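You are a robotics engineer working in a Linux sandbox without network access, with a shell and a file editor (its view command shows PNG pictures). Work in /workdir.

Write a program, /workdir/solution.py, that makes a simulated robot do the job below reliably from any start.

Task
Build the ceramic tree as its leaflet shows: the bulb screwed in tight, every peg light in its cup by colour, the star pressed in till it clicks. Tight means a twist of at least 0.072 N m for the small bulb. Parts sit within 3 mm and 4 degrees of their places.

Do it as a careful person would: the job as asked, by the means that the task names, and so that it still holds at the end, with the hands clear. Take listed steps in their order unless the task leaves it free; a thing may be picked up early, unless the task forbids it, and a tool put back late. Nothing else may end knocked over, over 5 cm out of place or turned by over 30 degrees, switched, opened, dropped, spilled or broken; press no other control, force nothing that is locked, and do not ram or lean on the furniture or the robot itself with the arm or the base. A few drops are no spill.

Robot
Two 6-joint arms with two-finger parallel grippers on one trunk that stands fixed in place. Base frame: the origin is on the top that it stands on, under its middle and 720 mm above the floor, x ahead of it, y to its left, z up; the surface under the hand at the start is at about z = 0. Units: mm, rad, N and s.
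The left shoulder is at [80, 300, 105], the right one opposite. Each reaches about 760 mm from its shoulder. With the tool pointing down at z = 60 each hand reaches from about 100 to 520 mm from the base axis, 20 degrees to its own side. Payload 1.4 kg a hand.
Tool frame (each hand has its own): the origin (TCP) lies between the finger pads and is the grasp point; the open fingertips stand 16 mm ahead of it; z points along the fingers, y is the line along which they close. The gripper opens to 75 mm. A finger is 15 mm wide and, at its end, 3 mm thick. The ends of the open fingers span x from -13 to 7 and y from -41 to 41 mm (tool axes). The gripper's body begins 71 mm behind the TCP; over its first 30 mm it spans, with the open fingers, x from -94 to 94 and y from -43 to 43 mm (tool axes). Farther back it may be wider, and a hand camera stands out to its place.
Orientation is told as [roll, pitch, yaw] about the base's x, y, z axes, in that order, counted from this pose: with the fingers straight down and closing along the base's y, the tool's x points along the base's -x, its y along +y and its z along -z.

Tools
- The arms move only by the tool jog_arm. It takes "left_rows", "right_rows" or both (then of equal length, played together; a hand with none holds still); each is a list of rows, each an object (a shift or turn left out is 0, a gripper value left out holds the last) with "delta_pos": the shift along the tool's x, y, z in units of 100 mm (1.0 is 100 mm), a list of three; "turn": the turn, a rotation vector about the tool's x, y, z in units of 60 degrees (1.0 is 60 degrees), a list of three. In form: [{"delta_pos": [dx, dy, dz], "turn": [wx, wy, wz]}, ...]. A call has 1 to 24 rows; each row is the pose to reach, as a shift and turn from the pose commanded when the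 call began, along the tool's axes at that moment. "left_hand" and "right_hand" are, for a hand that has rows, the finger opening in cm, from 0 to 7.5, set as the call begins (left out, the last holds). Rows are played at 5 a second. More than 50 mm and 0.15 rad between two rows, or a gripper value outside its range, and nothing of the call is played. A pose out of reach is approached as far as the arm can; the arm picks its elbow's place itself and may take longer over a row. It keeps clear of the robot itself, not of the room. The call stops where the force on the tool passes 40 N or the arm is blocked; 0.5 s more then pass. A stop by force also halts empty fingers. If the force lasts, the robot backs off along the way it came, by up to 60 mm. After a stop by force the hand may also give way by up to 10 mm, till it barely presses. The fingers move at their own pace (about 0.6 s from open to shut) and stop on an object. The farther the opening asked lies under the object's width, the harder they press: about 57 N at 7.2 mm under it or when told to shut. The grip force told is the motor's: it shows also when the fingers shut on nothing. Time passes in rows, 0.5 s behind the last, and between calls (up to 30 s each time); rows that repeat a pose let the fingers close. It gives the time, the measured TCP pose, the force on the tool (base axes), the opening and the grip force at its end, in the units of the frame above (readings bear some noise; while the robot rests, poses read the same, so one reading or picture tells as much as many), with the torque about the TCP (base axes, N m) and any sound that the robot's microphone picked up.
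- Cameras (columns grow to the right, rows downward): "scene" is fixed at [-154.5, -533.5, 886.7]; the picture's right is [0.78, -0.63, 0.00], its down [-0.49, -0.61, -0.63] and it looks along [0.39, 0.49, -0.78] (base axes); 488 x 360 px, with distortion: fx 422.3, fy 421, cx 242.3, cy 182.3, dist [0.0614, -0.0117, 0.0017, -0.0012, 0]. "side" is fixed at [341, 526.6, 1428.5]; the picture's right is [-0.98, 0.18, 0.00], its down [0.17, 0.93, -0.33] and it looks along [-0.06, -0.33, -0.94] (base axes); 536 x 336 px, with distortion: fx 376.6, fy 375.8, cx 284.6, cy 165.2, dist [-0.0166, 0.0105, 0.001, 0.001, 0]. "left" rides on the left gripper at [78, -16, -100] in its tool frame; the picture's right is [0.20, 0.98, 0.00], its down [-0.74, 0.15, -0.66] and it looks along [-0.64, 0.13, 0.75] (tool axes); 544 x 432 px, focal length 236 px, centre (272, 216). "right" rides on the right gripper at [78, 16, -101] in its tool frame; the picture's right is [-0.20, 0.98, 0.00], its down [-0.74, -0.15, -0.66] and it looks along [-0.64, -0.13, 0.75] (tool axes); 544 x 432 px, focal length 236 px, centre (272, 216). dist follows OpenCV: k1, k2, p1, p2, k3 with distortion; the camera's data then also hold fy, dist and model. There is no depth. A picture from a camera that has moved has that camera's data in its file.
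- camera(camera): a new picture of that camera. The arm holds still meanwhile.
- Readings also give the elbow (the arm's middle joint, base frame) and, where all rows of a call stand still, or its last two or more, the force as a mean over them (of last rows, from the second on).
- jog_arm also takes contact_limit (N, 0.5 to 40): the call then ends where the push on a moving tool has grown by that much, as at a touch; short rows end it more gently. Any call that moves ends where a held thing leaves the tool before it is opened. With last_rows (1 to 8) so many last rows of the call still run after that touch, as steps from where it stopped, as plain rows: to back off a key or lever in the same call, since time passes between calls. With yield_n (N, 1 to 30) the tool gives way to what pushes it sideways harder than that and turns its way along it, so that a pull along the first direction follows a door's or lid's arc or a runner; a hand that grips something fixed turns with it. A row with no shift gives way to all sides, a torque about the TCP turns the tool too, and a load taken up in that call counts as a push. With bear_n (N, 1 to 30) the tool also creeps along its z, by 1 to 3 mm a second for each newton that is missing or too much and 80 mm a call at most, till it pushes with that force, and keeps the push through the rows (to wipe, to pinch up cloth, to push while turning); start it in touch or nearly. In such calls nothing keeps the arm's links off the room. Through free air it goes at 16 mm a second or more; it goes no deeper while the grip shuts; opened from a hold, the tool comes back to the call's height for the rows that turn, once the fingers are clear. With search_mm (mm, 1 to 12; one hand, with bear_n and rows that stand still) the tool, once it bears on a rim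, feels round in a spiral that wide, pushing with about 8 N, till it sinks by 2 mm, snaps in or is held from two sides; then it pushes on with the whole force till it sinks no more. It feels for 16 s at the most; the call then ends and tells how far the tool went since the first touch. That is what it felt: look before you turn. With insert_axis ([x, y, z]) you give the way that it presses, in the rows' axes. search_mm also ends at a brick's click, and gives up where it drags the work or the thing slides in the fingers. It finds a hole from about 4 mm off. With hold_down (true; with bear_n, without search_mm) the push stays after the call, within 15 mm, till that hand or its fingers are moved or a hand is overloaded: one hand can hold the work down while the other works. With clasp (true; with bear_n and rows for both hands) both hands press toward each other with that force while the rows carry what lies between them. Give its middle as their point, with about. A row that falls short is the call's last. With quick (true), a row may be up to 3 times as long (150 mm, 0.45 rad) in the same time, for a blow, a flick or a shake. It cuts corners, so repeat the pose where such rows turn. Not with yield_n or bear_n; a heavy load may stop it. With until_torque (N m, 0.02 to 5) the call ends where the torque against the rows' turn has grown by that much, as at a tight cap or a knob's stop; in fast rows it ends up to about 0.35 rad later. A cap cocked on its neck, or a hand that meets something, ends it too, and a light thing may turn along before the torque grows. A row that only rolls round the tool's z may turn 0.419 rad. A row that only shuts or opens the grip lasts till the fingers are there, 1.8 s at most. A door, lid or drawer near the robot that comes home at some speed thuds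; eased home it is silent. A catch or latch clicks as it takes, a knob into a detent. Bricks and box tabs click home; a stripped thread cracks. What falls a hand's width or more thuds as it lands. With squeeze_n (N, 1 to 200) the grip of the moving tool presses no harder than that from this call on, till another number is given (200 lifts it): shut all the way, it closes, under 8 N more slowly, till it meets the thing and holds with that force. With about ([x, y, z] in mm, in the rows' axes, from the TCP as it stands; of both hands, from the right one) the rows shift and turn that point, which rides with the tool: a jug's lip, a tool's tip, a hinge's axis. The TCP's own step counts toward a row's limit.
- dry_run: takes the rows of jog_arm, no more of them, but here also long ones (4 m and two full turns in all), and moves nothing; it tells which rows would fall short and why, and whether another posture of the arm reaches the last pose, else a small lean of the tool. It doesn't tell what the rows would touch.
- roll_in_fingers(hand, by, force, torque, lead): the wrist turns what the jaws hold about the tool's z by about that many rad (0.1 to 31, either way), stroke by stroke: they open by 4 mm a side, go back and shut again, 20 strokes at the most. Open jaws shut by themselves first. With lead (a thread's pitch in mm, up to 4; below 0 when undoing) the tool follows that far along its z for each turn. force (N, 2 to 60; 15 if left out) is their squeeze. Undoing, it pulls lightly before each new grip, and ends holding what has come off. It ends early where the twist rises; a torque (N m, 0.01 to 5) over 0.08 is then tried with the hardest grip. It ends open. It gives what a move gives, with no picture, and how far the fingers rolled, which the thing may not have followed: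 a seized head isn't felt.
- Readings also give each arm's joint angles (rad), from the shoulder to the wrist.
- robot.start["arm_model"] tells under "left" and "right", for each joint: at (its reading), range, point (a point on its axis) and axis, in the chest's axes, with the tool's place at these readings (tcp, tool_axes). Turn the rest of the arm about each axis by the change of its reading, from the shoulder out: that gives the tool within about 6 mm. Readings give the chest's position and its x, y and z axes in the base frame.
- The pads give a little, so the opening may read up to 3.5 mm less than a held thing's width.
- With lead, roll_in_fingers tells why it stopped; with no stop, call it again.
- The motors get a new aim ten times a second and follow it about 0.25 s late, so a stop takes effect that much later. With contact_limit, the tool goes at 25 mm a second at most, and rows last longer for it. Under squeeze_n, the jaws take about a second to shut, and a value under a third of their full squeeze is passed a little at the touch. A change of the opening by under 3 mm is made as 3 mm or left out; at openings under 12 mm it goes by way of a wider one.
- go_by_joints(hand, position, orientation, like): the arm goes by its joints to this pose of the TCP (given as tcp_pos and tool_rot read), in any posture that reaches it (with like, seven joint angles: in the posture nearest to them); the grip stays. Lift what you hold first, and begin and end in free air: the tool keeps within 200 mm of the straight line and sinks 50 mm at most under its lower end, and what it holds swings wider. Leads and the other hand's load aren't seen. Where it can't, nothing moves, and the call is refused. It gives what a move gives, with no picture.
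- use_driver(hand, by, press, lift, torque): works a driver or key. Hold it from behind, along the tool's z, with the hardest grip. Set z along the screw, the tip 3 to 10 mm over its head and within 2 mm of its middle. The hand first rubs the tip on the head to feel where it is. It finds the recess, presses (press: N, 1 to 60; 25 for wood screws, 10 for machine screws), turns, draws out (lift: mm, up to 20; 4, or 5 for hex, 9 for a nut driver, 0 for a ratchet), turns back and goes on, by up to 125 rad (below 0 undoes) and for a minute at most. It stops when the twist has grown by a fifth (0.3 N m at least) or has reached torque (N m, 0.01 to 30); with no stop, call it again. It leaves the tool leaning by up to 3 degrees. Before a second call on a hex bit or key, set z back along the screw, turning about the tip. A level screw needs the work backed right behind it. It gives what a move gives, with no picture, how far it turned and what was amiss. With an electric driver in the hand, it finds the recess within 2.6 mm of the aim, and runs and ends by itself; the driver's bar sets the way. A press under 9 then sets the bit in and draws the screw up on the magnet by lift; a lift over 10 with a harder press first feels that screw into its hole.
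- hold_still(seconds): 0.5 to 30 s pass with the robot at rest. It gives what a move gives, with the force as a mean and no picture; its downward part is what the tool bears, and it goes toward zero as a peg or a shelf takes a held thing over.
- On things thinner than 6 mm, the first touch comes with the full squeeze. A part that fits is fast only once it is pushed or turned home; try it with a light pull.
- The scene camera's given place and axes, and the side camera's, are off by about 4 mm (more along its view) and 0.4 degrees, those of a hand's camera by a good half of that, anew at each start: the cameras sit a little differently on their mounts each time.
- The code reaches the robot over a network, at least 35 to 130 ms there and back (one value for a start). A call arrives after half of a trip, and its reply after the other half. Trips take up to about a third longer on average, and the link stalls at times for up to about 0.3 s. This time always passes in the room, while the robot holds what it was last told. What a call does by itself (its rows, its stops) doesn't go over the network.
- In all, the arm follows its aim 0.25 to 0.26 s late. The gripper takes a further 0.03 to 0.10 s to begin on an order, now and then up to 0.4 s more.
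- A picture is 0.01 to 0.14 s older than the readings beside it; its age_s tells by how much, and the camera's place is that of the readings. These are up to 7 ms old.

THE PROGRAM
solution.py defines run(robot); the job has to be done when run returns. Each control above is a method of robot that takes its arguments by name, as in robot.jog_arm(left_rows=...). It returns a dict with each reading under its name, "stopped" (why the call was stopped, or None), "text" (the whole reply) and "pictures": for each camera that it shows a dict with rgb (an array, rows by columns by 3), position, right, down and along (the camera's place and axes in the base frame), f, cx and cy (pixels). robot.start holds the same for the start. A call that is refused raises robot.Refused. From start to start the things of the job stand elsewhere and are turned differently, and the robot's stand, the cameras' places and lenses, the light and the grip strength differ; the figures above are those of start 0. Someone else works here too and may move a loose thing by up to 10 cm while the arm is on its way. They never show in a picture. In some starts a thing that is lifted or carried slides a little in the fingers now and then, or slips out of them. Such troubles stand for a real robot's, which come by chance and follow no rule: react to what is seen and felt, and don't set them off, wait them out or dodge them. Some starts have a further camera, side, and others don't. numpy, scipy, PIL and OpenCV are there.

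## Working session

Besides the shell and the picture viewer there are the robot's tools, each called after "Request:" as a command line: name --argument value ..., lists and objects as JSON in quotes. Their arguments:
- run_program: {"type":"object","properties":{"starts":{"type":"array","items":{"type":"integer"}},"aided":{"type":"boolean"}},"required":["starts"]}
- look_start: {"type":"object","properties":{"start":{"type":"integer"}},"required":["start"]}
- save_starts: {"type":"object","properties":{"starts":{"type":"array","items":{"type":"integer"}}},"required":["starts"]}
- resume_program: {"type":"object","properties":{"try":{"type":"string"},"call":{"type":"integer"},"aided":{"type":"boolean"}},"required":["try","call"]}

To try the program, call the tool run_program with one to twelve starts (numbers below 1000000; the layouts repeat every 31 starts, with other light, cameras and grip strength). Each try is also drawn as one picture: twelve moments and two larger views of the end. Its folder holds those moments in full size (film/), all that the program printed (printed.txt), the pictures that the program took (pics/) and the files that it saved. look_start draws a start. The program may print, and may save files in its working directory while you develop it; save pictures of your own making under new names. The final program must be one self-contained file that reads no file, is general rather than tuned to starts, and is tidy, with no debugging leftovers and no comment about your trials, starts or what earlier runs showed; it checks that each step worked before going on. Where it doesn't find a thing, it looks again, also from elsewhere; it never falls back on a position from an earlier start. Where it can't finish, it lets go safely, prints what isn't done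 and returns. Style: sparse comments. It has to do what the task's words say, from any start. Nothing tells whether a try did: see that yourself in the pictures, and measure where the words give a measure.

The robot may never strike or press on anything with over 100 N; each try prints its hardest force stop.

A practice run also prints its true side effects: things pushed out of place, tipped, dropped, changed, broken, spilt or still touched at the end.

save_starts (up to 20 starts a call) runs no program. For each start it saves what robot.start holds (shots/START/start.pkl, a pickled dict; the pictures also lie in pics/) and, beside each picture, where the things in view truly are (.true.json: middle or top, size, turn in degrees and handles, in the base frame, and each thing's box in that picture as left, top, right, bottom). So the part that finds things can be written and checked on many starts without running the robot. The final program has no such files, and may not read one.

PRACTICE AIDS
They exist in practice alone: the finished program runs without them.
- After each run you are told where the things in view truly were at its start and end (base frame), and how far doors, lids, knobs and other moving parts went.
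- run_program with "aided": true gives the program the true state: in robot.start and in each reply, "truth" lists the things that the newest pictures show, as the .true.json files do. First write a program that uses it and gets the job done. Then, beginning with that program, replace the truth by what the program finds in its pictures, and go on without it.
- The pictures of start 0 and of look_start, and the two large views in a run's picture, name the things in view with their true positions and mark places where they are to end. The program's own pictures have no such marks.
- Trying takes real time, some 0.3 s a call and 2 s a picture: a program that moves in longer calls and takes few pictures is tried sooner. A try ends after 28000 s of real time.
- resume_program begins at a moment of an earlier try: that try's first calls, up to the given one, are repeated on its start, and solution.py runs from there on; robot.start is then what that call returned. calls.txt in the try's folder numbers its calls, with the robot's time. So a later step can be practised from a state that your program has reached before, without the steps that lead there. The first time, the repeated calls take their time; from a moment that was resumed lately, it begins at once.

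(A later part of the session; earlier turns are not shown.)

```bash
cd /workdir && ls && wc -l src/* && cat mk.sh && cat src/10_geom* src/20_sight* src/30_shapes*
```

```text
__pycache__
an1.py
base0.py
cal.py
cal2.py
cal3.py
cal4.py
calres.pkl
calres2.pkl
chroma.pkl
close.pkl
close2.pkl
col.py
crop.py
dev.py
e1.py
e2.py
e3.py
e4.py
e5.py
ed.py
geo1.py
geo2.py
geo3.py
held13.pkl
kin.py
kp.py
mem.txt
mk.sh
mont.py
moves.pkl
o1.txt
o2.txt
pics
rect.py
runs
s.sh
selfc.pkl
shots
sim.py
solution.py
src
src_012
src_018
start0
states
t1.py
t10.py
t11.py
t12.py
t13.py
t14.py
t15.py
t16.py
t17.py
t18.py
t19.py
t2.py
t20.py
t21.py
t22.py
t23.py
t24.py
t25.py
t26.py
t27.py
t28.py
t29.py
t3.py
t30.py
t31.py
t32.py
t33.py
t34.py
t35.py
t36.py
t37.py
t38.py
t39.py
t4.py
t40.py
t41.py
t42.py
t43.py
t44.py
t45.py
t46.py
t47.py
t48.py
t49.py
t5.py
t50.py
t6.py
t7.py
t8.py
t9.py
tab.py
tail.py
v
xa.py
xb.py
xd.py
xe.py
xk.py
xp.py
xq.py
xs.py
  173 src/10_geom.py
  154 src/20_sight.py
  192 src/30_shapes.py
  144 src/35_room.py
  106 src/40_calib.py
  161 src/45_find.py
  161 src/50_arm.py
  213 src/55_plan.py
  559 src/70_job.py
 1863 total
#!/bin/sh
cd /workdir; cat src/*.py "$@" > solution.py; python3 -m py_compile solution.py && wc -l solution.py
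"""Builds the ceramic tree: bulb, three tiers with their peg lights, star.

Lengths are in mm, angles in rad. A pose is a pair (position, rotation matrix).
"""
import contextlib
import copy
import itertools

import cv2
import numpy as np
from scipy.optimize import linear_sum_assignment
from scipy.sparse.csgraph import dijkstra
from scipy.spatial.transform import Rotation

EX, EY, UP = np.eye(3)
DOWNWARD = np.diag([-1.0, 1.0, -1.0])
rad = np.radians
norm = np.linalg.norm


class Trouble(Exception):
    """A step didn't work out."""


# ---------------------------------------------------------------- geometry

def unit(v):
    return v / (norm(v, axis=-1, keepdims=True) + 1e-12)


def wrap(a, period=2 * np.pi):
    return (a + period / 2) % period - period / 2


def rot(w):
    return Rotation.from_rotvec(w).as_matrix()


def rotvec(R):
    return Rotation.from_matrix(R).as_rotvec()


def spin(axis, a):
    """Rotations about a coordinate axis, for any array of angles."""
    a = np.asarray(a, float)
    i, j = (axis + 1) % 3, (axis + 2) % 3
    R = np.zeros(a.shape + (3, 3))
    R[..., axis, axis] = 1
    R[..., i, i] = R[..., j, j] = np.cos(a)
    R[..., j, i] = np.sin(a)
    R[..., i, j] = -R[..., j, i]
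    return R


def apply(R, v):
    return (R @ np.asarray(v, float)[..., None])[..., 0]


def compose(a, b):
    return a[0] + apply(a[1], b[0]), a[1] @ b[1]


def invert(a):
    Rt = np.swapaxes(a[1], -1, -2)
    return -apply(Rt, a[0]), Rt


def shifted(pose, d):
    return pose[0] + d, pose[1]


def nudged(pose, twist):
    return pose[0] + twist[:3], rot(twist[3:]) @ pose[1]


def gap(a, b):
    """The twist that takes pose b to pose a."""
    return np.r_[a[0] - b[0], rotvec(a[1] @ b[1].T)]


def carry(d):
    """Maps a twist about one point to the same twist about a point d away."""
    A = np.eye(6)
    A[:3, 3:] = np.cross(np.eye(3), d).T
    return A


def standing(p, yaw=0.0):
    return np.array(p, float), spin(2, yaw)


def pointing(axis):
    """A frame whose z is the given axis and whose y is level."""
    return spin(2, np.arctan2(axis[1], axis[0])) @ spin(1, np.arccos(np.clip(axis[2], -1, 1)))


def yaw_of(R):
    return np.arctan2(R[1, 0] - R[0, 1], R[0, 0] + R[1, 1])


def angle(a, b=UP):
    return np.arccos(np.clip(a @ b, -1, 1))


def heading(a):
    return np.stack([np.cos(a), np.sin(a), 0 * np.asarray(a)], -1)


# ---------------------------------------------------------------- kinematics

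LINKS = np.array([[20, 0, 0], [0, 0, 264], [-60, 0, 245], [0, 0, 74], [0, 0, 0], [44, 0, 166.3]])
AXES = (2, 1, 1, 1, 0, 2)
LOWEST = np.array([-2.2, -1.535, 0.4, -1.535, -1.535, -2.059])
HIGHEST = np.array([2.2, 2.059, 3.054, 1.535, 1.535, 2.059])


def chain(base, q):
    """The points of the six joints and the TCP, and the six link frames."""
    points, frames, R = [base + 0 * q[..., :3]], [], np.eye(3)
    for j in range(6):
        R = R @ spin(AXES[j], q[..., j])
        frames.append(R)
        points.append(points[-1] + R @ LINKS[j])
    return points, frames


def forward(base, q):
    points, frames = chain(base, q)
    return points[6], frames[5]


def jacobian(base, q):
    points, frames = chain(base, q)
    axes = np.array([R[:, a] for R, a in zip(frames, AXES)])
    return np.vstack([np.cross(axes, points[6] - np.array(points[:6])).T, axes.T])


def inverse(base, pose):
    """Elbow-up joint angles; nan where the pose is too far."""
    wrist = pose[0] - pose[1] @ LINKS[5] - base
    swing = np.arctan2(wrist[..., 1], wrist[..., 0])
    M = spin(2, -swing) @ pose[1]
    pitch = np.arctan2(M[..., 0, 2], M[..., 2, 2]) % (2 * np.pi)
    r = np.hypot(wrist[..., 0], wrist[..., 1]) - LINKS[0, 0] - LINKS[3, 2] * np.sin(pitch)
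    z = wrist[..., 2] - LINKS[3, 2] * np.cos(pitch)
    upper, fore = norm(LINKS[1]), norm(LINKS[2])
    c = (r * r + z * z - upper ** 2 - fore ** 2) / (2 * upper * fore)
    bend = np.arccos(np.where(np.abs(c) <= 1, c, np.nan))
    shoulder = np.arctan2(r, z) - np.arctan2(fore * np.sin(bend), upper + fore * np.cos(bend))
    elbow = bend - np.arctan2(LINKS[2, 0], LINKS[2, 2])
    return np.stack([swing, shoulder, elbow, pitch - shoulder - elbow,
                     -np.arcsin(np.clip(M[..., 1, 2], -1, 1)), np.arctan2(M[..., 1, 0], M[..., 1, 1])], -1)


def leeway(q):
    """How far the joints are from their ends; -1 where there is no solution."""
    return np.nan_to_num(np.minimum(q - LOWEST, HIGHEST - q).min(-1), nan=-1.0)


def weight_torque(base, q):
    """The torque (N m) that the arm's own weight puts on each joint."""
    P, frames = chain(base, q)
    masses = (0, 1.4, 1.0, 0.45, 0.4, 0.8)
    middles = [P[1], (P[1] + P[2]) / 2, (P[2] + P[3]) / 2, (P[3] + P[4]) / 2,
               P[4] + 20 * frames[4][..., 2], P[6] - frames[5] @ np.array([30.0, 0, 95])]
    torques = []
    for j in range(6):
        lever = sum(m * (c - P[j]) for m, c in zip(masses[j:], middles[j:])) * 9.81e-3
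        axis = frames[j][..., AXES[j]]
        torques.append(axis[..., 1] * lever[..., 0] - axis[..., 0] * lever[..., 1])
    return np.stack(torques, -1)


# ---------------------------------------------------------------- pictures

WOOD, TABLE, PALE, CREAM, GREY, DARK, DIM, GREEN, RED, ORANGE, RUST, YELLOW, BLUE, SEEN = (1 << k for k in range(14))
EDGE_NOISE = 0.5


def classify(rgb, gripper):
    """Colour classes as bits. The gripper's grey is the reference for cast and brightness."""
    r, g, b = np.moveaxis(np.log(cv2.GaussianBlur(rgb, (0, 0), 0.7) + 4) - np.log(gripper + 4), -1, 0)
    warm, green, light = r - b, g - (r + b) / 2, (r + g + b) / 3
    hue, yellow = green - 0.33 * warm, g - b
    classes = {
        WOOD: (warm > 0.33) & (warm < 0.9) & (green > -0.1) & (green < 0.17),
        TABLE: (warm < -0.04) & (warm > -0.4) & (abs(green - 0.04) < 0.08) & (light > 0.1),
        PALE: (abs(warm - 0.13) < 0.22) & (abs(green - 0.03) < 0.12) & (light > 0.65),
        CREAM: (abs(yellow - 0.16) < 0.11) & (green + 0.2 * yellow > 0.048) & (abs(green - 0.075) < 0.05) & (light > -0.2),
        GREY: (abs(warm) < 0.3) & (abs(green) < 0.12) & (light <= 0.65),
        DARK: (light < 0.45) & (abs(warm) < 0.3) & (abs(green) < 0.15),
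        DIM: light < -0.05,
        GREEN: (green > 0.2) & (warm < 0.45) & (warm > -0.7),
        RED: (warm > 0.6) & (green < -0.19),
        ORANGE: (warm > 0.98) & (green > -0.15) & (hue < -0.17) & (light > -0.2),
        RUST: (warm > 0.95) & (green > -0.3) & (hue < -0.17) & (light <= -0.2),
        YELLOW: (warm > 0.75) & (green > 0.2) & (hue > -0.12),
        BLUE: (warm < -0.45) & (green < 0.15),
    }
    return sum(bit * mask.astype('u2') for bit, mask in classes.items()) | SEEN


def sample(image, pixels, how=cv2.INTER_NEAREST):
    return cv2.remap(image, np.clip(pixels, -9, 9999).astype('f4'), None, how)


def curve(points, inside, outside, size=np.inf):
    """Edge rows (point, tangent, colours, size) of a loop that runs anticlockwise as it is seen."""
    tangents = unit(np.roll(points, -1, 0) - np.roll(points, 1, 0))
    return np.c_[points, tangents, np.tile([inside, outside, size], (len(points), 1))]


def circle(radius, z, count, middle=(0, 0, 0)):
    return radius * heading(np.arange(count) * 2 * np.pi / count) + z * UP + middle


def gripper_pieces(opening):
    """Corners of the two fingers and the body, in the tool's frame."""
    sections = ((16, -6, 3), (0, -20, 6), (-20, -40, 11), (-40, -65, 20), (-56, -94, 32))
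    finger = np.array([(x, opening / 2 + y, z) for z, back, thick in sections for x in (back, 6) for y in (0, thick)])
    return finger, finger * [1, -1, 1], np.array(list(itertools.product((-94, 8), (-46, 46), (-55, -115))))


class View:
    """A hand camera's picture, and the arm's state when it was taken."""

    def __init__(self, picture, arm, state):
        self.rgb = picture['rgb'].astype('f4')
        self.classes = classify(self.rgb, arm.grey)
        self.f, self.centre = picture['f'], (np.array(self.classes.shape[::-1]) - 1) / 2
        self.arm, self.state, self.opening = arm, state, arm.width
        self.hide(gripper_pieces(self.opening))
        self.eye = arm.eye(state)

    def hide(self, pieces):
        self.eye, region = self.arm.camera_mount(), np.zeros(self.classes.shape, 'u1')
        for piece in pieces:
            cv2.fillConvexPoly(region, cv2.convexHull(self.project(piece).astype('i4')), 1)
        grey = cv2.dilate(region, np.ones((15, 15))) & (self.classes & (GREY | DARK) > 0)
        grey = cv2.morphologyEx(grey, cv2.MORPH_OPEN, np.ones((3, 3))) | cv2.erode(region, np.ones((25, 25)))
        self.labels = np.where(cv2.dilate(grey, np.ones((3, 3))) > 0, 0, self.classes)

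    def from_tool(self):
        """The picture in the tool's frame, with the finger behind a held part as mere background."""
        view, pieces = copy.copy(self), gripper_pieces(self.opening)
        view.hide([pieces[self.arm.sign > 0], pieces[2]])
        return view

    def project(self, points):
        c = (points - self.eye[0]) @ self.eye[1]
        return np.where(c[..., 2:] > 20, self.centre + self.f * c[..., :2] / np.maximum(c[..., 2:], 20), -1e4)

    def ground(self, pixel, z):
        """Where a pixel's ray meets a level plane."""
        ray = self.eye[1] @ np.r_[(pixel - self.centre) / self.f, 1]
        return self.eye[0] + ray * (z - self.eye[0][2]) / min(ray[2], -1e-3)

    def colours(self, points):
        return sample(self.labels, self.project(points))

    def match(self, edges, pose, reach):
        """Pairs edge rows with the picture's edges within reach (px) that part the right colours."""
        points = pose[0] + edges[:, :3] @ pose[1].T
        pixels = self.project(points)
        keep = (abs(pixels - self.centre) < self.centre + reach - 4).all(1)
        keep &= edges[:, 8] * self.f > reach * norm(points - self.eye[0], axis=1)
        if not keep.any():
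            return np.zeros((0, 7))
        edges, points, pixels = edges[keep], points[keep], pixels[keep]
        along = unit(self.project(points + 0.1 * edges[:, 3:6] @ pose[1].T) - pixels)
        out = along[:, ::-1] * [-1, 1]
        steps = np.arange(-reach - 3, reach + 3.1, 0.5)
        lines = pixels[:, None] + steps[:, None] * out[:, None]
        rgb = sum(sample(self.rgb, lines + k * along[:, None], cv2.INTER_CUBIC) for k in (-0.6, 0.6)) / 2
        slope = norm(rgb[:, 3:-7] + rgb[:, 4:-6] - rgb[:, 6:-4] - rgb[:, 7:-3], axis=2) / 3
        before, at, after = slope[:, :-2], slope[:, 1:-1], slope[:, 2:]
        labels = sample(self.labels, lines)
        inside, outside = (labels & edges[:, k:k + 1].astype('u2') > 0 for k in (6, 7))
        outside &= ~inside
        good = (at >= before) & (at > after) & (at > 4) & (labels[:, :-12] & labels[:, 12:] & SEEN > 0)
        good &= (inside[:, 3:-9] | inside[:, 1:-11]) & (outside[:, 9:-3] | outside[:, 11:-1])
        best = (good * at / (1 + (steps[6:-6] / reach) ** 2)).argmax(1)
        pick = np.arange(len(best)), best
        peak = (before[pick] - after[pick]) / np.minimum(before[pick] - 2 * at[pick] + after[pick], -1e-6)
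        found = pixels + (steps[6:-6][best] + peak / 4)[:, None] * out
        return np.c_[edges[:, :3], (found - self.centre) / self.f, out][good[pick]]

    def misses(self, pairs, pose):
        """Each pair's miss in px, and its slopes by a twist of the pose."""
        levers, out = pairs[:, :3] @ pose[1].T, pairs[:, 5:]
        c = (pose[0] + levers - self.eye[0]) @ self.eye[1]
        flat = c[:, :2] / c[:, 2:]
        slopes = (np.c_[out, -(out * flat).sum(1)] * self.f / c[:, 2:]) @ self.eye[1].T
        return self.f * ((flat - pairs[:, 3:5]) * out).sum(1), np.c_[slopes, np.cross(levers, slopes)]

    def equations(self, pairs, pose, tolerance):
        miss, J = self.misses(pairs, pose)
        weights = 1 / ((1 + (miss / tolerance) ** 2) * EDGE_NOISE) ** 2
        return J.T @ (J * weights[:, None]), J.T @ (weights * miss)


def tolerances(reach):
    return [max(0.45, reach / k) for k in (1.5, 3, 5)]


def fit(shape, guess, views, doubt, reaches=(5, 3, 2)):
    """Refines a pose by the shape's edges. The columns of doubt are the twists that it may be off by."""
    prior, pose = np.linalg.inv(doubt @ doubt.T), guess
    for reach in reaches:
        found = [(view, view.match(shape.edges(view, pose), pose, reach)) for view in views]
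        for tolerance in tolerances(reach):
            H, g = prior, prior @ gap(pose, guess)
            for view, pairs in found:
                Hk, gk = view.equations(pairs, pose, tolerance)
                H, g = H + Hk, g + gk
            pose = nudged(pose, -np.linalg.solve(H, g))
    return pose


def agreement(shape, pose, view, slack=1.0):
    """How many of the shape's edge points show where they should, and how many are in view."""
    edges = shape.edges(view, pose)
    miss = view.misses(view.match(edges, pose, 2), pose)[0]
    visible = view.colours(pose[0] + edges[None, :, :3] @ pose[1].T) > 0 if len(edges) else 0
    return np.array([np.sum(abs(miss) < slack), np.sum(visible)])


# ---------------------------------------------------------------- shapes

BOARD_TOP = 10.0


def lathe(profile):
    return np.vstack([circle(r, z, 28) for r, z in profile])


def outline(pieces, view, pose):
    """Edge rows on the silhouette of convex pieces, each given as (corners, colour)."""
    hulls, rows = [], [np.zeros((0, 9))]
    for corners, colour in pieces:
        pixels = view.project(pose[0] + corners @ pose[1].T).astype('f4')
        if abs(pixels).max() > 1500:
            continue
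        order = cv2.convexHull(pixels, clockwise=True, returnPoints=False)[:, 0]
        hulls.append(pixels[order])
        loop = corners[np.r_[order, order[0]]]
        marks = np.r_[0, np.cumsum(norm(np.roll(hulls[-1], -1, 0) - hulls[-1], axis=1))]
        at = np.arange(0.5, marks[-1], 1.5)
        points = np.stack([np.interp(at, marks, c) for c in loop.T], 1)
        tangents = unit(np.diff(loop, axis=0))[np.searchsorted(marks, at) - 1]
        rows.append(np.c_[points, tangents, np.tile([colour, SEEN, np.inf], (len(at), 1))])
    for k in range(len(hulls)):
        pixels = view.project(pose[0] + rows[k + 1][:, :3] @ pose[1].T)
        for hull in hulls[:k] + hulls[k + 1:]:
            out = unit(np.roll(hull, -1, 0) - hull)[:, ::-1] * [-1, 1]
            clear = ((pixels[:, None] - hull) * out).sum(2).max(1) > 1.2
            rows[k + 1], pixels = rows[k + 1][clear], pixels[clear]
    return np.vstack(rows)


class Box:
    def __init__(self, *half):
        self.half = np.array(half, float)
        self.reach = norm(self.half)

    def distance(self, points):
        d = abs(points) - self.half
        return norm(np.maximum(d, 0), axis=-1) + np.minimum(d.max(-1), 0)


class Board(Box):
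    """A wooden board with a rack of peg holes."""

    def __init__(self, half, holes):
        super().__init__(*half, BOARD_TOP)
        self.holes = np.array(holes, float)

    def edges(self, view, pose):
        eye = (view.eye[0] - pose[0]) @ pose[1]
        rows = [curve(circle(3.15, 21, 10, (*hole, 0)), DIM, WOOD, 3) for hole in self.holes]
        for k in range(4):
            out, along = heading(k * np.pi / 2), heading((k + 1) * np.pi / 2)
            wide, long = self.half[k % 2], self.half[1 - k % 2]
            z = 1.8 if eye @ out > wide else BOARD_TOP - 0.5
            points = wide * out + np.arange(9 - long, long - 6, 6)[:, None] * along + z * UP
            rows.append(curve(points, WOOD, TABLE)[1:-1])
        return np.vstack(rows)


class Round:
    """A shape turned about z, from its profile of (radius, z)."""

    def __init__(self, profile):
        self.height = profile[-1][1]
        self.profile = np.array([(0, profile[0][1]), *profile, (0, self.height)], float)
        self.reach, self.radius = norm(self.profile, axis=1).max(), self.profile[:, 0].max()

    def distance(self, points):
        r, z = np.hypot(points[:, 0], points[:, 1]), points[:, 2]
        offsets, sides = np.c_[r, z][:, None] - self.profile[:-1], np.diff(self.profile, axis=0)
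        along = np.clip((offsets * sides).sum(-1) / (sides * sides).sum(-1), 0, 1)
        inside = r < np.interp(z, self.profile[1:-1, 1], self.profile[1:-1, 0], -1, -1)
        return norm(offsets - along[..., None] * sides, axis=-1).min(1) * np.where(inside, -1, 1)


class Stand(Round):
    def __init__(self):
        super().__init__([(50, 0), (50, 8), (39, 30), (28, 30.3), (28, 46)])
        self.ring = lathe([(28.07, 30.3), (28.07, 42.4), (26.1, 44.4)])

    def edges(self, view, pose):
        return np.vstack([outline([(self.ring, PALE)], view, pose),
                          curve(circle(22.75, 44.4, 60), DARK | DIM | GREY, PALE)])


# A part's origin is at its foot. It is gripped at the height waist, where it is width wide, with the
# fingertips above shoulder. It looks the same after 1 / turns of a full turn.

class Lamp(Round):
    turns, weight = 36, 0.0

    def __init__(self, name, colour, stem, glass, middle, waist, squeeze):
        super().__init__(stem + glass)
        self.name, self.colour, self.middle, self.waist, self.squeeze = name, colour, middle, waist, squeeze
        self.shades = colour | RUST * (colour == ORANGE)
        self.stem_shades = PALE | GREY if colour == CREAM else self.shades
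        self.width = self.narrowest = 2 * self.radius
        self.shoulder = stem[-1][1] + 2
        self.stem, self.body = lathe(stem), [lathe(glass)]
        self.spheres = np.array([(0, 0, z, self.width / 2 + 1) for z in np.linspace(5, self.height - 5, 4)])

    def edges(self, view, pose):
        return outline([(self.body[0], self.shades), (self.stem, self.stem_shades)], view, pose)


class Bundle:
    """Stands in for a lying lamp that is gripped from any side, even by its ends."""
    turns, shoulder = 36, 1.5

    def __init__(self, lamp, width):
        self.width, self.radius, self.narrowest, self.waist = width, width / 2, lamp.width, lamp.radius


class Star(Box):
    """The star, as it is gripped by its faces or, when it lies flat, by two of its tips."""
    name, colour, turns, weight = 'star', YELLOW, 2, 0.0
    middle, shoulder, height, squeeze = 36.1, 24.0, 60.5, 40

    def __init__(self, closing, waist, width):
        super().__init__(24, 6, 30)
        self.closing, self.waist, self.width, self.narrowest = closing, waist, width, width
        self.reach, self.radius, self.body = 66, 18, [lathe([(3, 0), (3, 12), (4.5, 12.5), (4.5, 24)])]
        for k in range(5):
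            turns = (k + np.array([-0.5, 0, 0.5])) * 2 * np.pi / 5
            kite = [(r * np.sin(a), r * np.cos(a)) for r, a in zip((12.1, 24.4, 12.1), turns)] + [(0, 0)]
            self.body.append(np.array([(x, y, self.middle + z) for x, z in kite for y in (-5.2, 5.2)]))
        self.spheres = np.array([(0, 0, self.middle, 25), (0, 0, 6, 7)])

    def distance(self, points):
        return super().distance(points - 30 * UP)

    def edges(self, view, pose):
        return outline([(piece, self.colour) for piece in self.body[1:]], view, pose)


class Tier(Round):
    """A green cone with a scalloped white rim, a neck, and cups for peg lights."""
    colour, middle, squeeze = GREEN, 20, 25

    def __init__(self, name, rim, scallop, shoulder, neck, cups):
        outer = 1.07 * rim
        super().__init__([(outer, 0), (outer, 6), shoulder, (neck[0], shoulder[1] + 0.1), neck])
        self.name, self.rim, self.weight = name, rim, (rim / 65) ** 2
        self.width = self.narrowest = 2 * neck[0]
        self.waist, self.shoulder = neck[1] - 6, shoulder[1] + 1.5
        self.turns, self.ring, self.brim = cups
        self.cups = circle(self.ring, self.brim, self.turns)
        self.cup = Round([(7, 0), (7, self.brim)])
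        self.lips = np.array([circle(5.3, -0.5, 8, cup) for cup in self.cups])
        self.body = [lathe([(rim - scallop / 2, 5), shoulder]), lathe([(neck[0], shoulder[1]), neck])]
        self.neck = lathe([(neck[0], shoulder[1]), (neck[0], neck[1] - 1.5), (neck[0] - 1.5, neck[1])])
        a = (np.arange(168) + 0.5) * 2 * np.pi / 168
        lobes = curve((rim - scallop * (1 - abs(np.cos(6 * a))))[:, None] * heading(a) + 5.2 * UP, GREEN, PALE)
        mouths = [curve(circle(3.0, -1.2, 12, cup), GREY | DARK | DIM, PALE, 3) for cup in self.cups]
        self.marks = np.vstack([lobes[abs(np.cos(6 * a)) > 0.2], *mouths])
        rings = [circle(r, 10, 1 + int(r / 2.2)) for r in np.arange(outer - 10, 0, -22)]
        self.spheres = np.array([(*p, 12) for p in np.vstack(rings)] + [(0, 0, 35, shoulder[0] + 5)])

    def distance(self, points):
        sector = 2 * np.pi / self.turns
        nearest = np.round(np.arctan2(points[:, 1], points[:, 0]) / sector) * sector
        return np.minimum(super().distance(points), self.cup.distance(points - self.ring * heading(nearest)))

    def edges(self, view, pose):
        return np.vstack([self.marks, outline([(self.neck, GREEN)], view, pose)])


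WORK_BOARD = Board((155, 225), [(-85, 40 * k - 30) for k in range(6)])
PARTS_BOARD = Board((150, 150), [(-100, 125 - 40 * k) for k in range(7)])
STAND, STAR, STAR_TIPS = Stand(), Star(EY, 38.0, 10.4), Star(EX, 43.6, 46.4)
BULB = Lamp('bulb', CREAM, [(3, 0), (5.2, 2.3), (5.2, 12)],
            [(8.7, 12.5), (11, 19.7), (11.2, 32.5), (8.2, 43), (3, 49.5)], 29, 29, 15)
RED_PEG, YELLOW_PEG, BLUE_PEG, ORANGE_PEG = (
    Lamp(f'{name} peg light', colour, [(1.5, 0), (2.45, 1.3), (2.5, 9)],
         [(5.85, 9.1), (6.1, 14), (6.25, 19.3), (4, 26.5), (1, 33)], 18.5, 20, 10)
    for name, colour in (('red', RED), ('yellow', YELLOW), ('blue', BLUE), ('orange', ORANGE)))
LARGE = Tier('large tier', 91.67, 11.0, (31, 50), (23.7, 66), (6, 84.0, 21.4))
MEDIUM = Tier('medium tier', 68.12, 8.08, (24, 48), (17.8, 62), (4, 58.7, 24.6))
SMALL = Tier('small tier', 43.91, 5.0, (11.5, 52), (10.8, 66), (3, 33.7, 30.6))

# The leaflet: each tier, its height and turn on the stand, and its lights.
LEAFLET = ((LARGE, 30, -90, (RED_PEG, YELLOW_PEG) * 3), (MEDIUM, 80, -60, (BLUE_PEG,) * 4),
           (SMALL, 126, -90, (ORANGE_PEG,) * 3))
PEG_STEM, STAR_STEM, COLLAR = 9.0, 12.0, 16.0
BULB_LOOSE, BULB_HOME = 41.0, 33.0  # the height of its foot in the stand
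TIGHT = 0.072  # N m
PARTS = [BULB, STAR] + [shape for tier, *_, pegs in LEAFLET for shape in (tier, *pegs)]
```

```bash
cd /workdir && cat src/35_room* src/40_calib* src/45_find*
```

```text
# ---------------------------------------------------------------- the room

FAR = 40.0  # clearances are only told apart below this
HOVER, STAR_LIFT = 30.0, 20.0
GRIPS = spin(2, rad(np.arange(0, 360, 10))[:, None]) @ spin(1, rad(np.arange(-90, 91, 7.5))) @ DOWNWARD
VERTICAL = 12  # the tilt, among GRIPS, that runs along the part's axis


class Thing:
    def __init__(self, shape, pose, seat=None):
        self.shape, self.pose, self.seat = shape, pose, seat
        self.lost = self.sure = False  # not where it was; seen well enough to be gripped
        self.snags = np.zeros((2, *GRIPS.shape[:2]))  # by arm and grip, a cost for those that failed on it

    def point(self, z):
        return self.pose[0] + z * self.pose[1][:, 2]


class Seat:
    """A place for a part, depth deep in a host or, with no host, in the open. It is clear at the height lift."""

    def __init__(self, host, place, depth=3.0, lift=HOVER):
        self.host, self.place, self.depth, self.lift = host, place, depth, lift

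    def pose(self):
        return compose(self.host.pose, self.place) if self.host else self.place


def hand_spheres(opening, sign):
    """Spheres (x, y, z, radius) in the tool's frame that cover fingers, body and camera."""
    spheres = []
    for z in (14.3, 11, 6.5, 1, -6, -14, -23, -33, -44, -55):
        r = np.interp(z, (-58, -40, -20, 0, 16), (28, 20, 11, 6, 3)) / 2
        back = np.interp(z, (-52, -40, -30, 0, 16), (-94, -65, -50, -20, -6))
        for x in np.linspace(back + r, 6 - r, 4 if z > 0 else 5):
            spheres += [(x, side * (opening / 2 + r), z, r) for side in (-1, 1)]
    spheres += [(x, y, z, 19) for x in (-79, -56, -33, -10) for y in (-28, 0, 28) for z in (-70, -95)]
    spheres += [(-44, 0, -125, 36), (90, -16 * sign, -114, 23), (55, -10 * sign, -115, 12), (25, 0, -115, 12)]
    return np.array(spheres)


def arm_spheres(arm, q, hand):
    """Middles and radii of the hand's spheres, then of wrist, forearm and, last, three on the upper arm."""
    P, frames = chain(0, arm.bent(q))
    limbs = [P[4], P[3]] + [P[2] + u * (P[3] - P[2]) for u in (0, 0.25, 0.5, 0.75)]
    limbs += [P[1] + u * (P[2] - P[1]) for u in (0.25, 0.5, 0.75)]
    middles = np.concatenate([P[6][..., None, :] + hand[:, :3] @ np.swapaxes(frames[5], -1, -2), np.stack(limbs, -2)], -2)
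    return arm.footing()[0] + middles @ arm.footing()[1].T, np.r_[hand[:, 3], 55, 45, 55, 40, 38, 38, 36, 36, 36]


def own_gap(arm, q):
    """How far the hand keeps from where the robot stops it short of its arm's foot and upper arm."""
    P, frames = chain(0, q)
    hand = np.array([(-8, 0, 3, 35), (-26, 0, -59, 59), (-63, 0, -70, 56), (85, -18 * arm.sign, -109, 27), (-47, 0, -149, 40)])
    middles = P[6][..., None, None, :] + apply(frames[5][..., None, None, :, :], hand[:, None, :3])
    foot = np.array([(6, y, -68) for y in (-80, -40, 0, 40, 80)])
    upper = P[1][..., None, None, :] + apply(frames[1][..., None, None, :, :], np.outer(range(4), (-5, 0, 39)))
    gaps = np.concatenate([norm(middles - foot, axis=-1) - 25, norm(middles - upper, axis=-1) - 38], -1)
    return (gaps - hand[:, 3:]).min((-1, -2)) - 10


class Room:
    """What stands on the table, and how close an arm comes to it."""

    def __init__(self, arms, boards):
        self.arms, self.boards, self.parts = arms, boards, []
        self.built = {}  # the seats on the tree, and the shape that each takes
        self.mirages = []  # places where a close look showed no part after all
        work, spare = boards
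        self.stand = Thing(STAND, compose(work.pose, standing([-60, -158, BOARD_TOP])))
        self.leaflet = Thing(Box(30, 255, 290), compose(work.pose, (np.array([220.0, -241, 0]), spin(1, rad(20)))))
        self.table = Thing(Box(407, 628, 100), compose(work.pose, standing([-12, -236, -100])))
        self.furniture = [self.stand, Thing(Box(66, 66, 10), self.stand.pose), self.leaflet,
                          Thing(Round([(50, 0), (50, 900)]), standing([0, 0, 0]))]
        racks_and_holders = [(work, (-85, 70), (12, 112, 21)), (spare, (-100, 5), (12, 132, 21)),
                             (spare, (-20, -70), (14, 14, 24.5)), (spare, (60, -70), (10, 10, 24))]
        walls_and_cupboards = [(work, (445, -240), (50, 900, 900)), (work, (180, 580), (300, 200, 230)),
                               (work, (170, -1100), (300, 200, 900))]
        for board, middle, half in racks_and_holders + walls_and_cupboards:
            self.furniture.append(Thing(Box(*half), compose(board.pose, standing([*middle, 0]))))
        for arm in arms:
            foot = standing(arm.footing()[0] * [1, 1, 0])
            self.furniture += [Thing(Box(37, 101, 20), foot), Thing(Round([(45, 0), (45, 150)]), foot)]
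        self.fixed = [*boards, *self.furniture, self.table]
        self.racks = [Seat(board, standing([*hole, 12]), PEG_STEM) for board in boards for hole in board.shape.holes]
        self.holders = {BULB: [Seat(spare, standing([-20, -70, 12]), 12.5)],
                        STAR: [Seat(spare, standing([60, -70, 12], a), STAR_STEM, STAR_LIFT) for a in rad([90, 135, 0, 45])]}

    def floor(self, point):
        return BOARD_TOP * any(all(abs((point - b.pose[0]) @ b.pose[1])[:2] < b.shape.half[:2]) for b in self.boards)

    def on_table(self, point):
        beneath = point * [1, 1, 0] - 100 * UP
        return self.gap_at(beneath, [self.table]) < -12 and self.gap_at(point, [self.leaflet]) > -15

    def off_tree(self, point):
        """How far a point lies outside the ground that the tree will cover."""
        return norm((point - self.stand.pose[0])[:2]) - LARGE.radius

    def stores(self, shape):
        """The empty racks or holder for a part."""
        seats = self.holders.get(shape, self.racks * isinstance(shape, Lamp))
        return [seat for seat in seats if self.filling(seat) is None]

    def empty_seats(self, shape):
        return [seat for seat, wanted in self.built.items() if wanted is shape and self.filling(seat) is None]

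    def filling(self, seat):
        return next((part for part in self.parts if part.seat is seat and not part.lost), None)

    def known(self, shape):
        return [part for part in self.parts if part.shape is shape and not part.lost]

    def distances(self, middles, radii, things):
        """The gap between the spheres and each of the things."""
        gaps = np.full(middles.shape[:-2] + (len(things),), FAR)
        for k, thing in enumerate(things):
            offsets = middles - thing.pose[0]
            near = np.einsum('...i,...i', offsets, offsets) < (thing.shape.reach + radii + FAR) ** 2
            if near.any():
                d = np.full(near.shape, np.inf)
                d[near] = thing.shape.distance(offsets[near] @ thing.pose[1])
                gaps[..., k] = np.minimum((d - radii).min(-1), FAR)
        return gaps

    def gap_at(self, points, things):
        points = np.reshape(points, (-1, 3))
        return self.distances(points, np.zeros(len(points)), things).min(initial=FAR)

    def clearances(self, arm, q, hand):
        """The arm's gaps to the things, to the other arm, parked, and to itself."""
        middles, radii = arm_spheres(arm, q, hand)
        other = self.arms[arm is self.arms[0]]
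        others, sizes = arm_spheres(other, mirrored(PARKED, other), hand_spheres(40, other.sign)[::4])
        big = np.r_[np.flatnonzero(radii[:-9] > 11.5)[::-2], -9:-3]
        across = norm(middles[..., big, None, :] - others, axis=-1) - radii[big, None] - sizes - 20
        gaps = self.distances(middles[..., :-3, :], radii[:-3], self.fixed + self.parts)
        return np.concatenate([gaps, np.minimum(np.stack([across.min((-1, -2)), own_gap(arm, q)], -1), FAR)], -1)

    def in_sight(self, eye, point, skip=None):
        ray = point + np.arange(14, min(250, norm(eye - point)), 5)[:, None] * unit(eye - point)
        return self.gap_at(ray, [thing for thing in self.fixed + self.parts if thing is not skip]) > 1


# ---------------------------------------------------------------- calibration

STIFFNESS = np.array([80.0, 80, 80, 10, 10, 10])  # N m / rad
# An arm's errors: twist of its base, joint offsets, give per N m, play, twist of its camera.
ARM_USUAL = np.r_[np.zeros(12), 0.001, 0.0005, 0.0004, 0.0057, 0.0096, 0.005, -0.001, np.zeros(11)]
ARM_DOUBT = np.r_[12, 12, 4, [0.02] * 3, [0.04] * 6, [0.0004] * 3, [0.002] * 3,
                  0.001, [0.0005] * 5, [2] * 3, [0.004] * 3]
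BOARD_DOUBT = np.array([40, 40, 0.01, 1e-5, 1e-5, 0.1])
VIEW_DOUBT = np.array([0.3, 0.3, 0.3, 0.001, 0.001, 0.001])


class Linkage:
    """Where an arm's tool and camera truly are at given joint readings."""

    def __init__(self, base, mount):
        self.base, self.mount = base, mount
        self.errors = ARM_USUAL

    def footing(self):
        return self.base + self.errors[:3], rot(self.errors[3:6])

    def causes(self, q, strain=0.0, play=0.0):
        return np.stack(np.broadcast_arrays(1.0, weight_torque(self.base, q) - STIFFNESS * strain, play), -2)

    def bent(self, q, *load):
        return q + (self.causes(q, *load) * self.errors[6:24].reshape(3, 6)).sum(-2)

    def tool(self, q, *load):
        return compose(self.footing(), forward(0, self.bent(q, *load)))

    def joints(self, pose):
        """The readings at which the tool truly has this pose."""
        bent = inverse(0, compose(invert(self.footing()), pose))
        q = bent
        for _ in range(2):
            q = q + bent - self.bent(q)
        return q

    def camera_mount(self):
        return nudged(self.mount, self.errors[24:])

    def eye(self, state):
        return compose(self.tool(*state), self.camera_mount())

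    def eye_slopes(self, state):
        (p, R), eye = self.tool(*state), self.eye(state)[0]
        J = carry(eye - p) @ np.kron(np.eye(2), self.footing()[1]) @ jacobian(0, self.bent(*state))
        return np.hstack([carry(eye - self.footing()[0]), *(J * c for c in self.causes(*state)),
                          np.kron(np.eye(2), R)])


class Calibration:
    """Learns both arms' errors and the boards' places from the boards' edges."""

    def __init__(self, arms, boards):
        self.arms, self.boards = arms, boards
        self.guesses = [board.pose for board in boards]
        self.information = np.diag(np.r_[np.tile(ARM_DOUBT, 2), np.tile(BOARD_DOUBT, 2)] ** -2.0)
        self.values = np.r_[ARM_USUAL, ARM_USUAL, np.zeros(12)]
        n = len(ARM_DOUBT)
        self.slots = {arms[0]: slice(0, n), arms[1]: slice(n, 2 * n),
                      boards[0]: slice(2 * n, 2 * n + 6), boards[1]: slice(2 * n + 6, 2 * n + 12)}

    def adopt(self, x, views):
        n = len(self.values)
        self.values = x[:n].copy()
        for arm in self.arms:
            arm.errors = self.values[self.slots[arm]]
        for board, guess in zip(self.boards, self.guesses):
            board.pose = nudged(guess, x[self.slots[board]])
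        for view, own in zip(views, x[n:].reshape(-1, 6)):
            view.eye = nudged(view.arm.eye(view.state), own)

    def learn(self, views, reaches):
        """Returns the share of the edges found that agree with the result."""
        n = len(self.values)
        first = np.r_[self.values, np.zeros(6 * len(views))]
        prior = np.diag(np.r_[np.zeros(n), np.tile(VIEW_DOUBT, len(views)) ** -2.0])
        prior[:n, :n] = self.information
        x = first.copy()
        for reach in reaches:
            found = [(k, view, board, view.match(board.shape.edges(view, board.pose), board.pose, reach))
                     for k, view in enumerate(views) for board in self.boards]
            found = [item for item in found if len(item[3]) >= 8]
            for tolerance in tolerances(reach):
                H, g = prior.copy(), prior @ (x - first)
                slopes = [view.arm.eye_slopes(view.state) for view in views]
                for k, view, board, pairs in found:
                    lever = -carry(board.pose[0] - view.eye[0])
                    B = np.zeros((6, len(x)))
                    B[:, self.slots[board]] = np.eye(6)
                    B[:, self.slots[view.arm]] = lever @ slopes[k]
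                    B[:, n + 6 * k:n + 6 * k + 6] = lever
                    Hk, gk = view.equations(pairs, board.pose, tolerance)
                    H += B.T @ Hk @ B
                    g += B.T @ gk
                x -= np.linalg.solve(H, g)
                self.adopt(x, views)
        self.information = H[:n, :n] - H[:n, n:] @ np.linalg.solve(H[n:, n:], H[n:, :n])
        misses = [view.misses(pairs, board.pose)[0] for _, view, board, pairs in found]
        return np.mean(abs(np.concatenate(misses + [[9]])) < 0.7)

    def fix_boards(self):
        self.information[-12:, -12:] += 1e4 * np.diag(np.tile([1, 1, 1, 1e4, 1e4, 1e4], 2))


# ---------------------------------------------------------------- finding parts

def likeness(shape, pose, view):
    """How well a part's silhouette overlaps its colour in a picture, and the share of it in view."""
    middle = pose[0] + shape.middle * pose[1][:, 2]
    distance = norm(middle - view.eye[0])
    if distance > 520 + 3 * shape.radius or (abs(view.project(middle) - view.centre) > view.centre + 60).any():
        return 0.0, 0.0
    hulls = [view.project(pose[0] + piece @ pose[1].T) for piece in shape.body]
    corners, pad = np.vstack(hulls), int((0.4 * shape.radius + 2.5) * view.f / distance) + 1
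    if abs(corners).max() > 1200:
        return 0.0, 0.0
    low = np.floor(corners.min(0)) - pad
    size = (corners.max(0) + pad + 2 - low).astype(int)
    mask = np.zeros(size[::-1], 'u1')
    for hull in hulls:
        hull = hull - 0.6 * unit(hull - hull.mean(0))
        cv2.fillConvexPoly(mask, cv2.convexHull(((hull - low) * 16).astype('i4')), 1, shift=4)
    labels = cv2.warpAffine(view.labels, np.c_[np.eye(2), -low], size, flags=cv2.INTER_NEAREST)
    near = cv2.distanceTransform(1 - mask, cv2.DIST_L2, 3) <= pad
    colour = near & (labels & shape.colour > 0)
    seen = (mask > 0) & (labels > 0) & (colour | (labels & DIM == 0) | (labels & GREEN > 0))
    return (seen & colour).sum() / max((seen | colour).sum(), 12), seen.sum() / max(mask.sum(), 1)


def lying(shape, middle, direction):
    R = pointing(heading(direction)) @ spin(2, np.pi / 2)
    return middle - shape.middle * R[:, 2], R


def doubt_about(shape, pose, shift, rise, tilt, turn):
    return carry(-shape.middle * pose[1][:, 2]) @ np.diag([shift, shift, rise, tilt, tilt, turn])


def right_way(shape, pose, views):
    """The given pose or, if its outline fits the pictures better, that of a lamp lying the other way round."""
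    if upright(pose) or shape is STAR:
        return pose
    axis = pose[1][:, 2]
    turned = [lying(shape, pose[0] + z * axis, np.arctan2(-axis[1], -axis[0])) for z in (shape.middle, shape.height - shape.middle)]
    turned = [fit(shape, p, views, doubt_about(shape, p, 3, 0.4, 0.05, 0.2), (6, 4, 2, 2)) for p in turned]
    hits = np.array([sum(agreement(shape, p, view, 0.7)[0] for view in views) for p in (pose, *turned)])
    return (pose, *turned)[hits.argmax()]


def blobs(shape, view):
    """The middles of patches in a part's colour and about its size."""
    mask = (view.labels & shape.colour > 0).astype('u1')
    mask = cv2.morphologyEx(mask, cv2.MORPH_OPEN, np.ones((5, 5) if shape.radius > 10 else (2, 2)))
    _, _, stats, middles = cv2.connectedComponentsWithStats(mask)
    for area, pixel in zip(stats[1:, 4], middles[1:]):
        point = view.ground(pixel, BOARD_TOP + shape.middle / 2)
        size = area * ((point - view.eye[0]) @ view.eye[1][:, 2] / view.f / shape.radius) ** 2
        if area > 14 and 0.6 < size < 14 and norm(point - view.eye[0]) < 560:
            yield pixel


def guesses(room, shape, view, pixel):
    """The ways in which a part could rest at a pixel, as (pose, seat)."""
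    found = [(seat.pose(), seat) for seat in room.stores(shape) + room.empty_seats(shape)
             if norm(view.ground(pixel, seat.pose()[0][2] + shape.middle) - seat.pose()[0] - shape.middle * UP) < 12 + shape.radius]
    for floor in (0, BOARD_TOP):
        for height in [shape.middle] * (shape is not STAR) + [shape.width / 2] * (not isinstance(shape, Tier)):
            middle = view.ground(pixel, floor + height)
            if room.floor(middle) != floor or not room.on_table(middle):
                continue
            if height == shape.middle:
                found.append((standing(middle - height * UP), None))
            else:
                found += [(lying(shape, middle, a), None) for a in rad(np.arange(0, 360, 20))]
    return found


def climbed(score, shape, pose):
    """Shifts a pose and turns it about the upright, in ever smaller steps, to raise its score."""
    best, tier = score(pose), isinstance(shape, Tier)
    for step in (0.4, 0.4, 0.2, 0.2, 0.1, 0.05)[:6 if tier else 4]:
        twists = [np.r_[step * shape.radius * heading(a), 0, 0, 0] for a in np.arange(6) * np.pi / 3]
        twists += [] if tier else [np.r_[0, 0, 0, way * step * UP] for way in (-0.8, 0.8)]
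        for twist in twists:
            tried = nudged(pose, carry(-shape.middle * pose[1][:, 2]) @ twist)
            if (value := score(tried)) > best:
                best, pose = value, tried
    return pose


def fit_tier(room, tier, rough, views):
    """Tries the turns of the scalloped rim, then finds which scallops bear the cups."""
    def score(pose):
        return sum(agreement(tier, pose, view)[0] for view in views)

    def cups_seen(pose):
        labels = np.array([view.colours(pose[0] + tier.lips @ pose[1].T) for view in views])
        return np.sum(np.where(labels & (GREEN | TABLE | WOOD), -1, labels & (PALE | GREY) > 0))

    foot = rough[0] * [1, 1, 0] + max(room.floor(p) for p in circle(tier.rim / 2, 0, 8, rough[0])) * UP
    level = len({room.floor(p) for p in circle(tier.rim, 0, 12, foot)}) == 1
    doubt = np.diag([8, 8, 0.3, 0.004, 0.004, 0.15] if level else [8, 8, 2.5, 0.07, 0.07, 0.15])
    pose = max((fit(tier, standing(foot, a), views, doubt, (16, 9, 5, 3)) for a in rad([0, 10, 20])), key=score)
    pose = max(((pose[0], pose[1] @ spin(2, k * np.pi / 6)) for k in range(12 // tier.turns)), key=cups_seen)
    return fit(tier, pose, views, doubt, (3, 2))


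def credit(room, shape, pose, views, skip=None):
    """How well a part shows at a pose, in the views that have it in sight; None if none has."""
    middle, values = pose[0] + shape.middle * pose[1][:, 2], []
    for view in views:
        value, share = likeness(shape, pose, view)
        if share > (0.35 if isinstance(shape, Tier) else 0.6) and room.in_sight(view.eye[0], middle, skip):
            if isinstance(shape, Tier):
                hits, count = agreement(shape, pose, view, 1.5)
                value = min(value, hits / max(count, 30) + 0.1)
            values.append(value)
    return np.percentile(values, 60) if values else None


def find(room, shape, views):
    """Looks for the parts of one shape whose places aren't known."""
    held = [arm.held.shape for arm in room.arms if arm.held]
    missing, candidates = PARTS.count(shape) - held.count(shape) - len(room.known(shape)), []
    spots = [(view, pixel) for view in views for pixel in blobs(shape, view)] if missing else []
    for view, pixel in sorted(spots, key=lambda s: norm(s[0].ground(s[1], 20) - s[0].eye[0])):
        taken = [part for part in room.parts if not part.lost] + [part for _, part in candidates]
        ray = np.array([view.ground(pixel, z) for z in np.arange(2, min(220, view.eye[0][2] - 20), 4)])
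        options = guesses(room, shape, view, pixel)
        if not options or room.gap_at(ray, [thing for thing in taken if thing.shape.colour & shape.colour]) < 2:
            continue
        near = sorted((v for v in views if likeness(shape, options[0][0], v)[1] > 0.3 or v is view),
                      key=lambda v: norm(v.eye[0] - options[0][0][0]))[:6]

        def score(pose):
            return sum(np.prod(likeness(shape, pose, v)) for v in near)

        options = sorted(options, key=lambda option: -score(option[0]))
        options = [o for o in options if o[1]] + [o for o in options if not o[1]][:4]
        results = []
        for pose, seat in options:
            if isinstance(shape, Tier) and seat:
                pose = fit(shape, pose, near, np.diag([1.5, 1.5, 1, 0.01, 0.01, 0.06]))
            elif isinstance(shape, Tier):
                pose = fit_tier(room, shape, climbed(score, shape, pose), near)
            elif shape is STAR and not seat:
                pose = fit(shape, climbed(score, shape, pose), near, doubt_about(shape, pose, 4, 4, 0.3, 0.3), (9, 6, 4, 2))
            elif not seat:
                doubt = doubt_about(shape, pose, 3, 0.4, 0.05, 0.02 if upright(pose) else 0.3)
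                pose = fit(shape, climbed(score, shape, pose), near, doubt, (4, 2, 2))
            results.append((score(pose) * (1.08 if seat else 1), Thing(shape, pose, seat)))
        part = max(results, key=lambda result: result[0])[1]
        part.pose = right_way(shape, part.pose, near)
        middle = part.point(shape.middle)
        free = part.seat or room.gap_at(middle, taken + room.fixed) > 2
        free = free and all(norm(middle - spot) > 20 for spot in room.mirages)
        if free and (value := credit(room, shape, part.pose, near) or 0) > 0.5:
            candidates.append((value + 0.02 * score(part.pose), part))
    for _, part in sorted(candidates, key=lambda c: -c[0])[:missing]:
        ghosts = [ghost for ghost in room.parts if ghost.shape is shape and ghost.lost]
        if ghosts:
            room.parts.remove(min(ghosts, key=lambda ghost: norm(ghost.pose[0] - part.pose[0])))
        room.parts.append(part)
```

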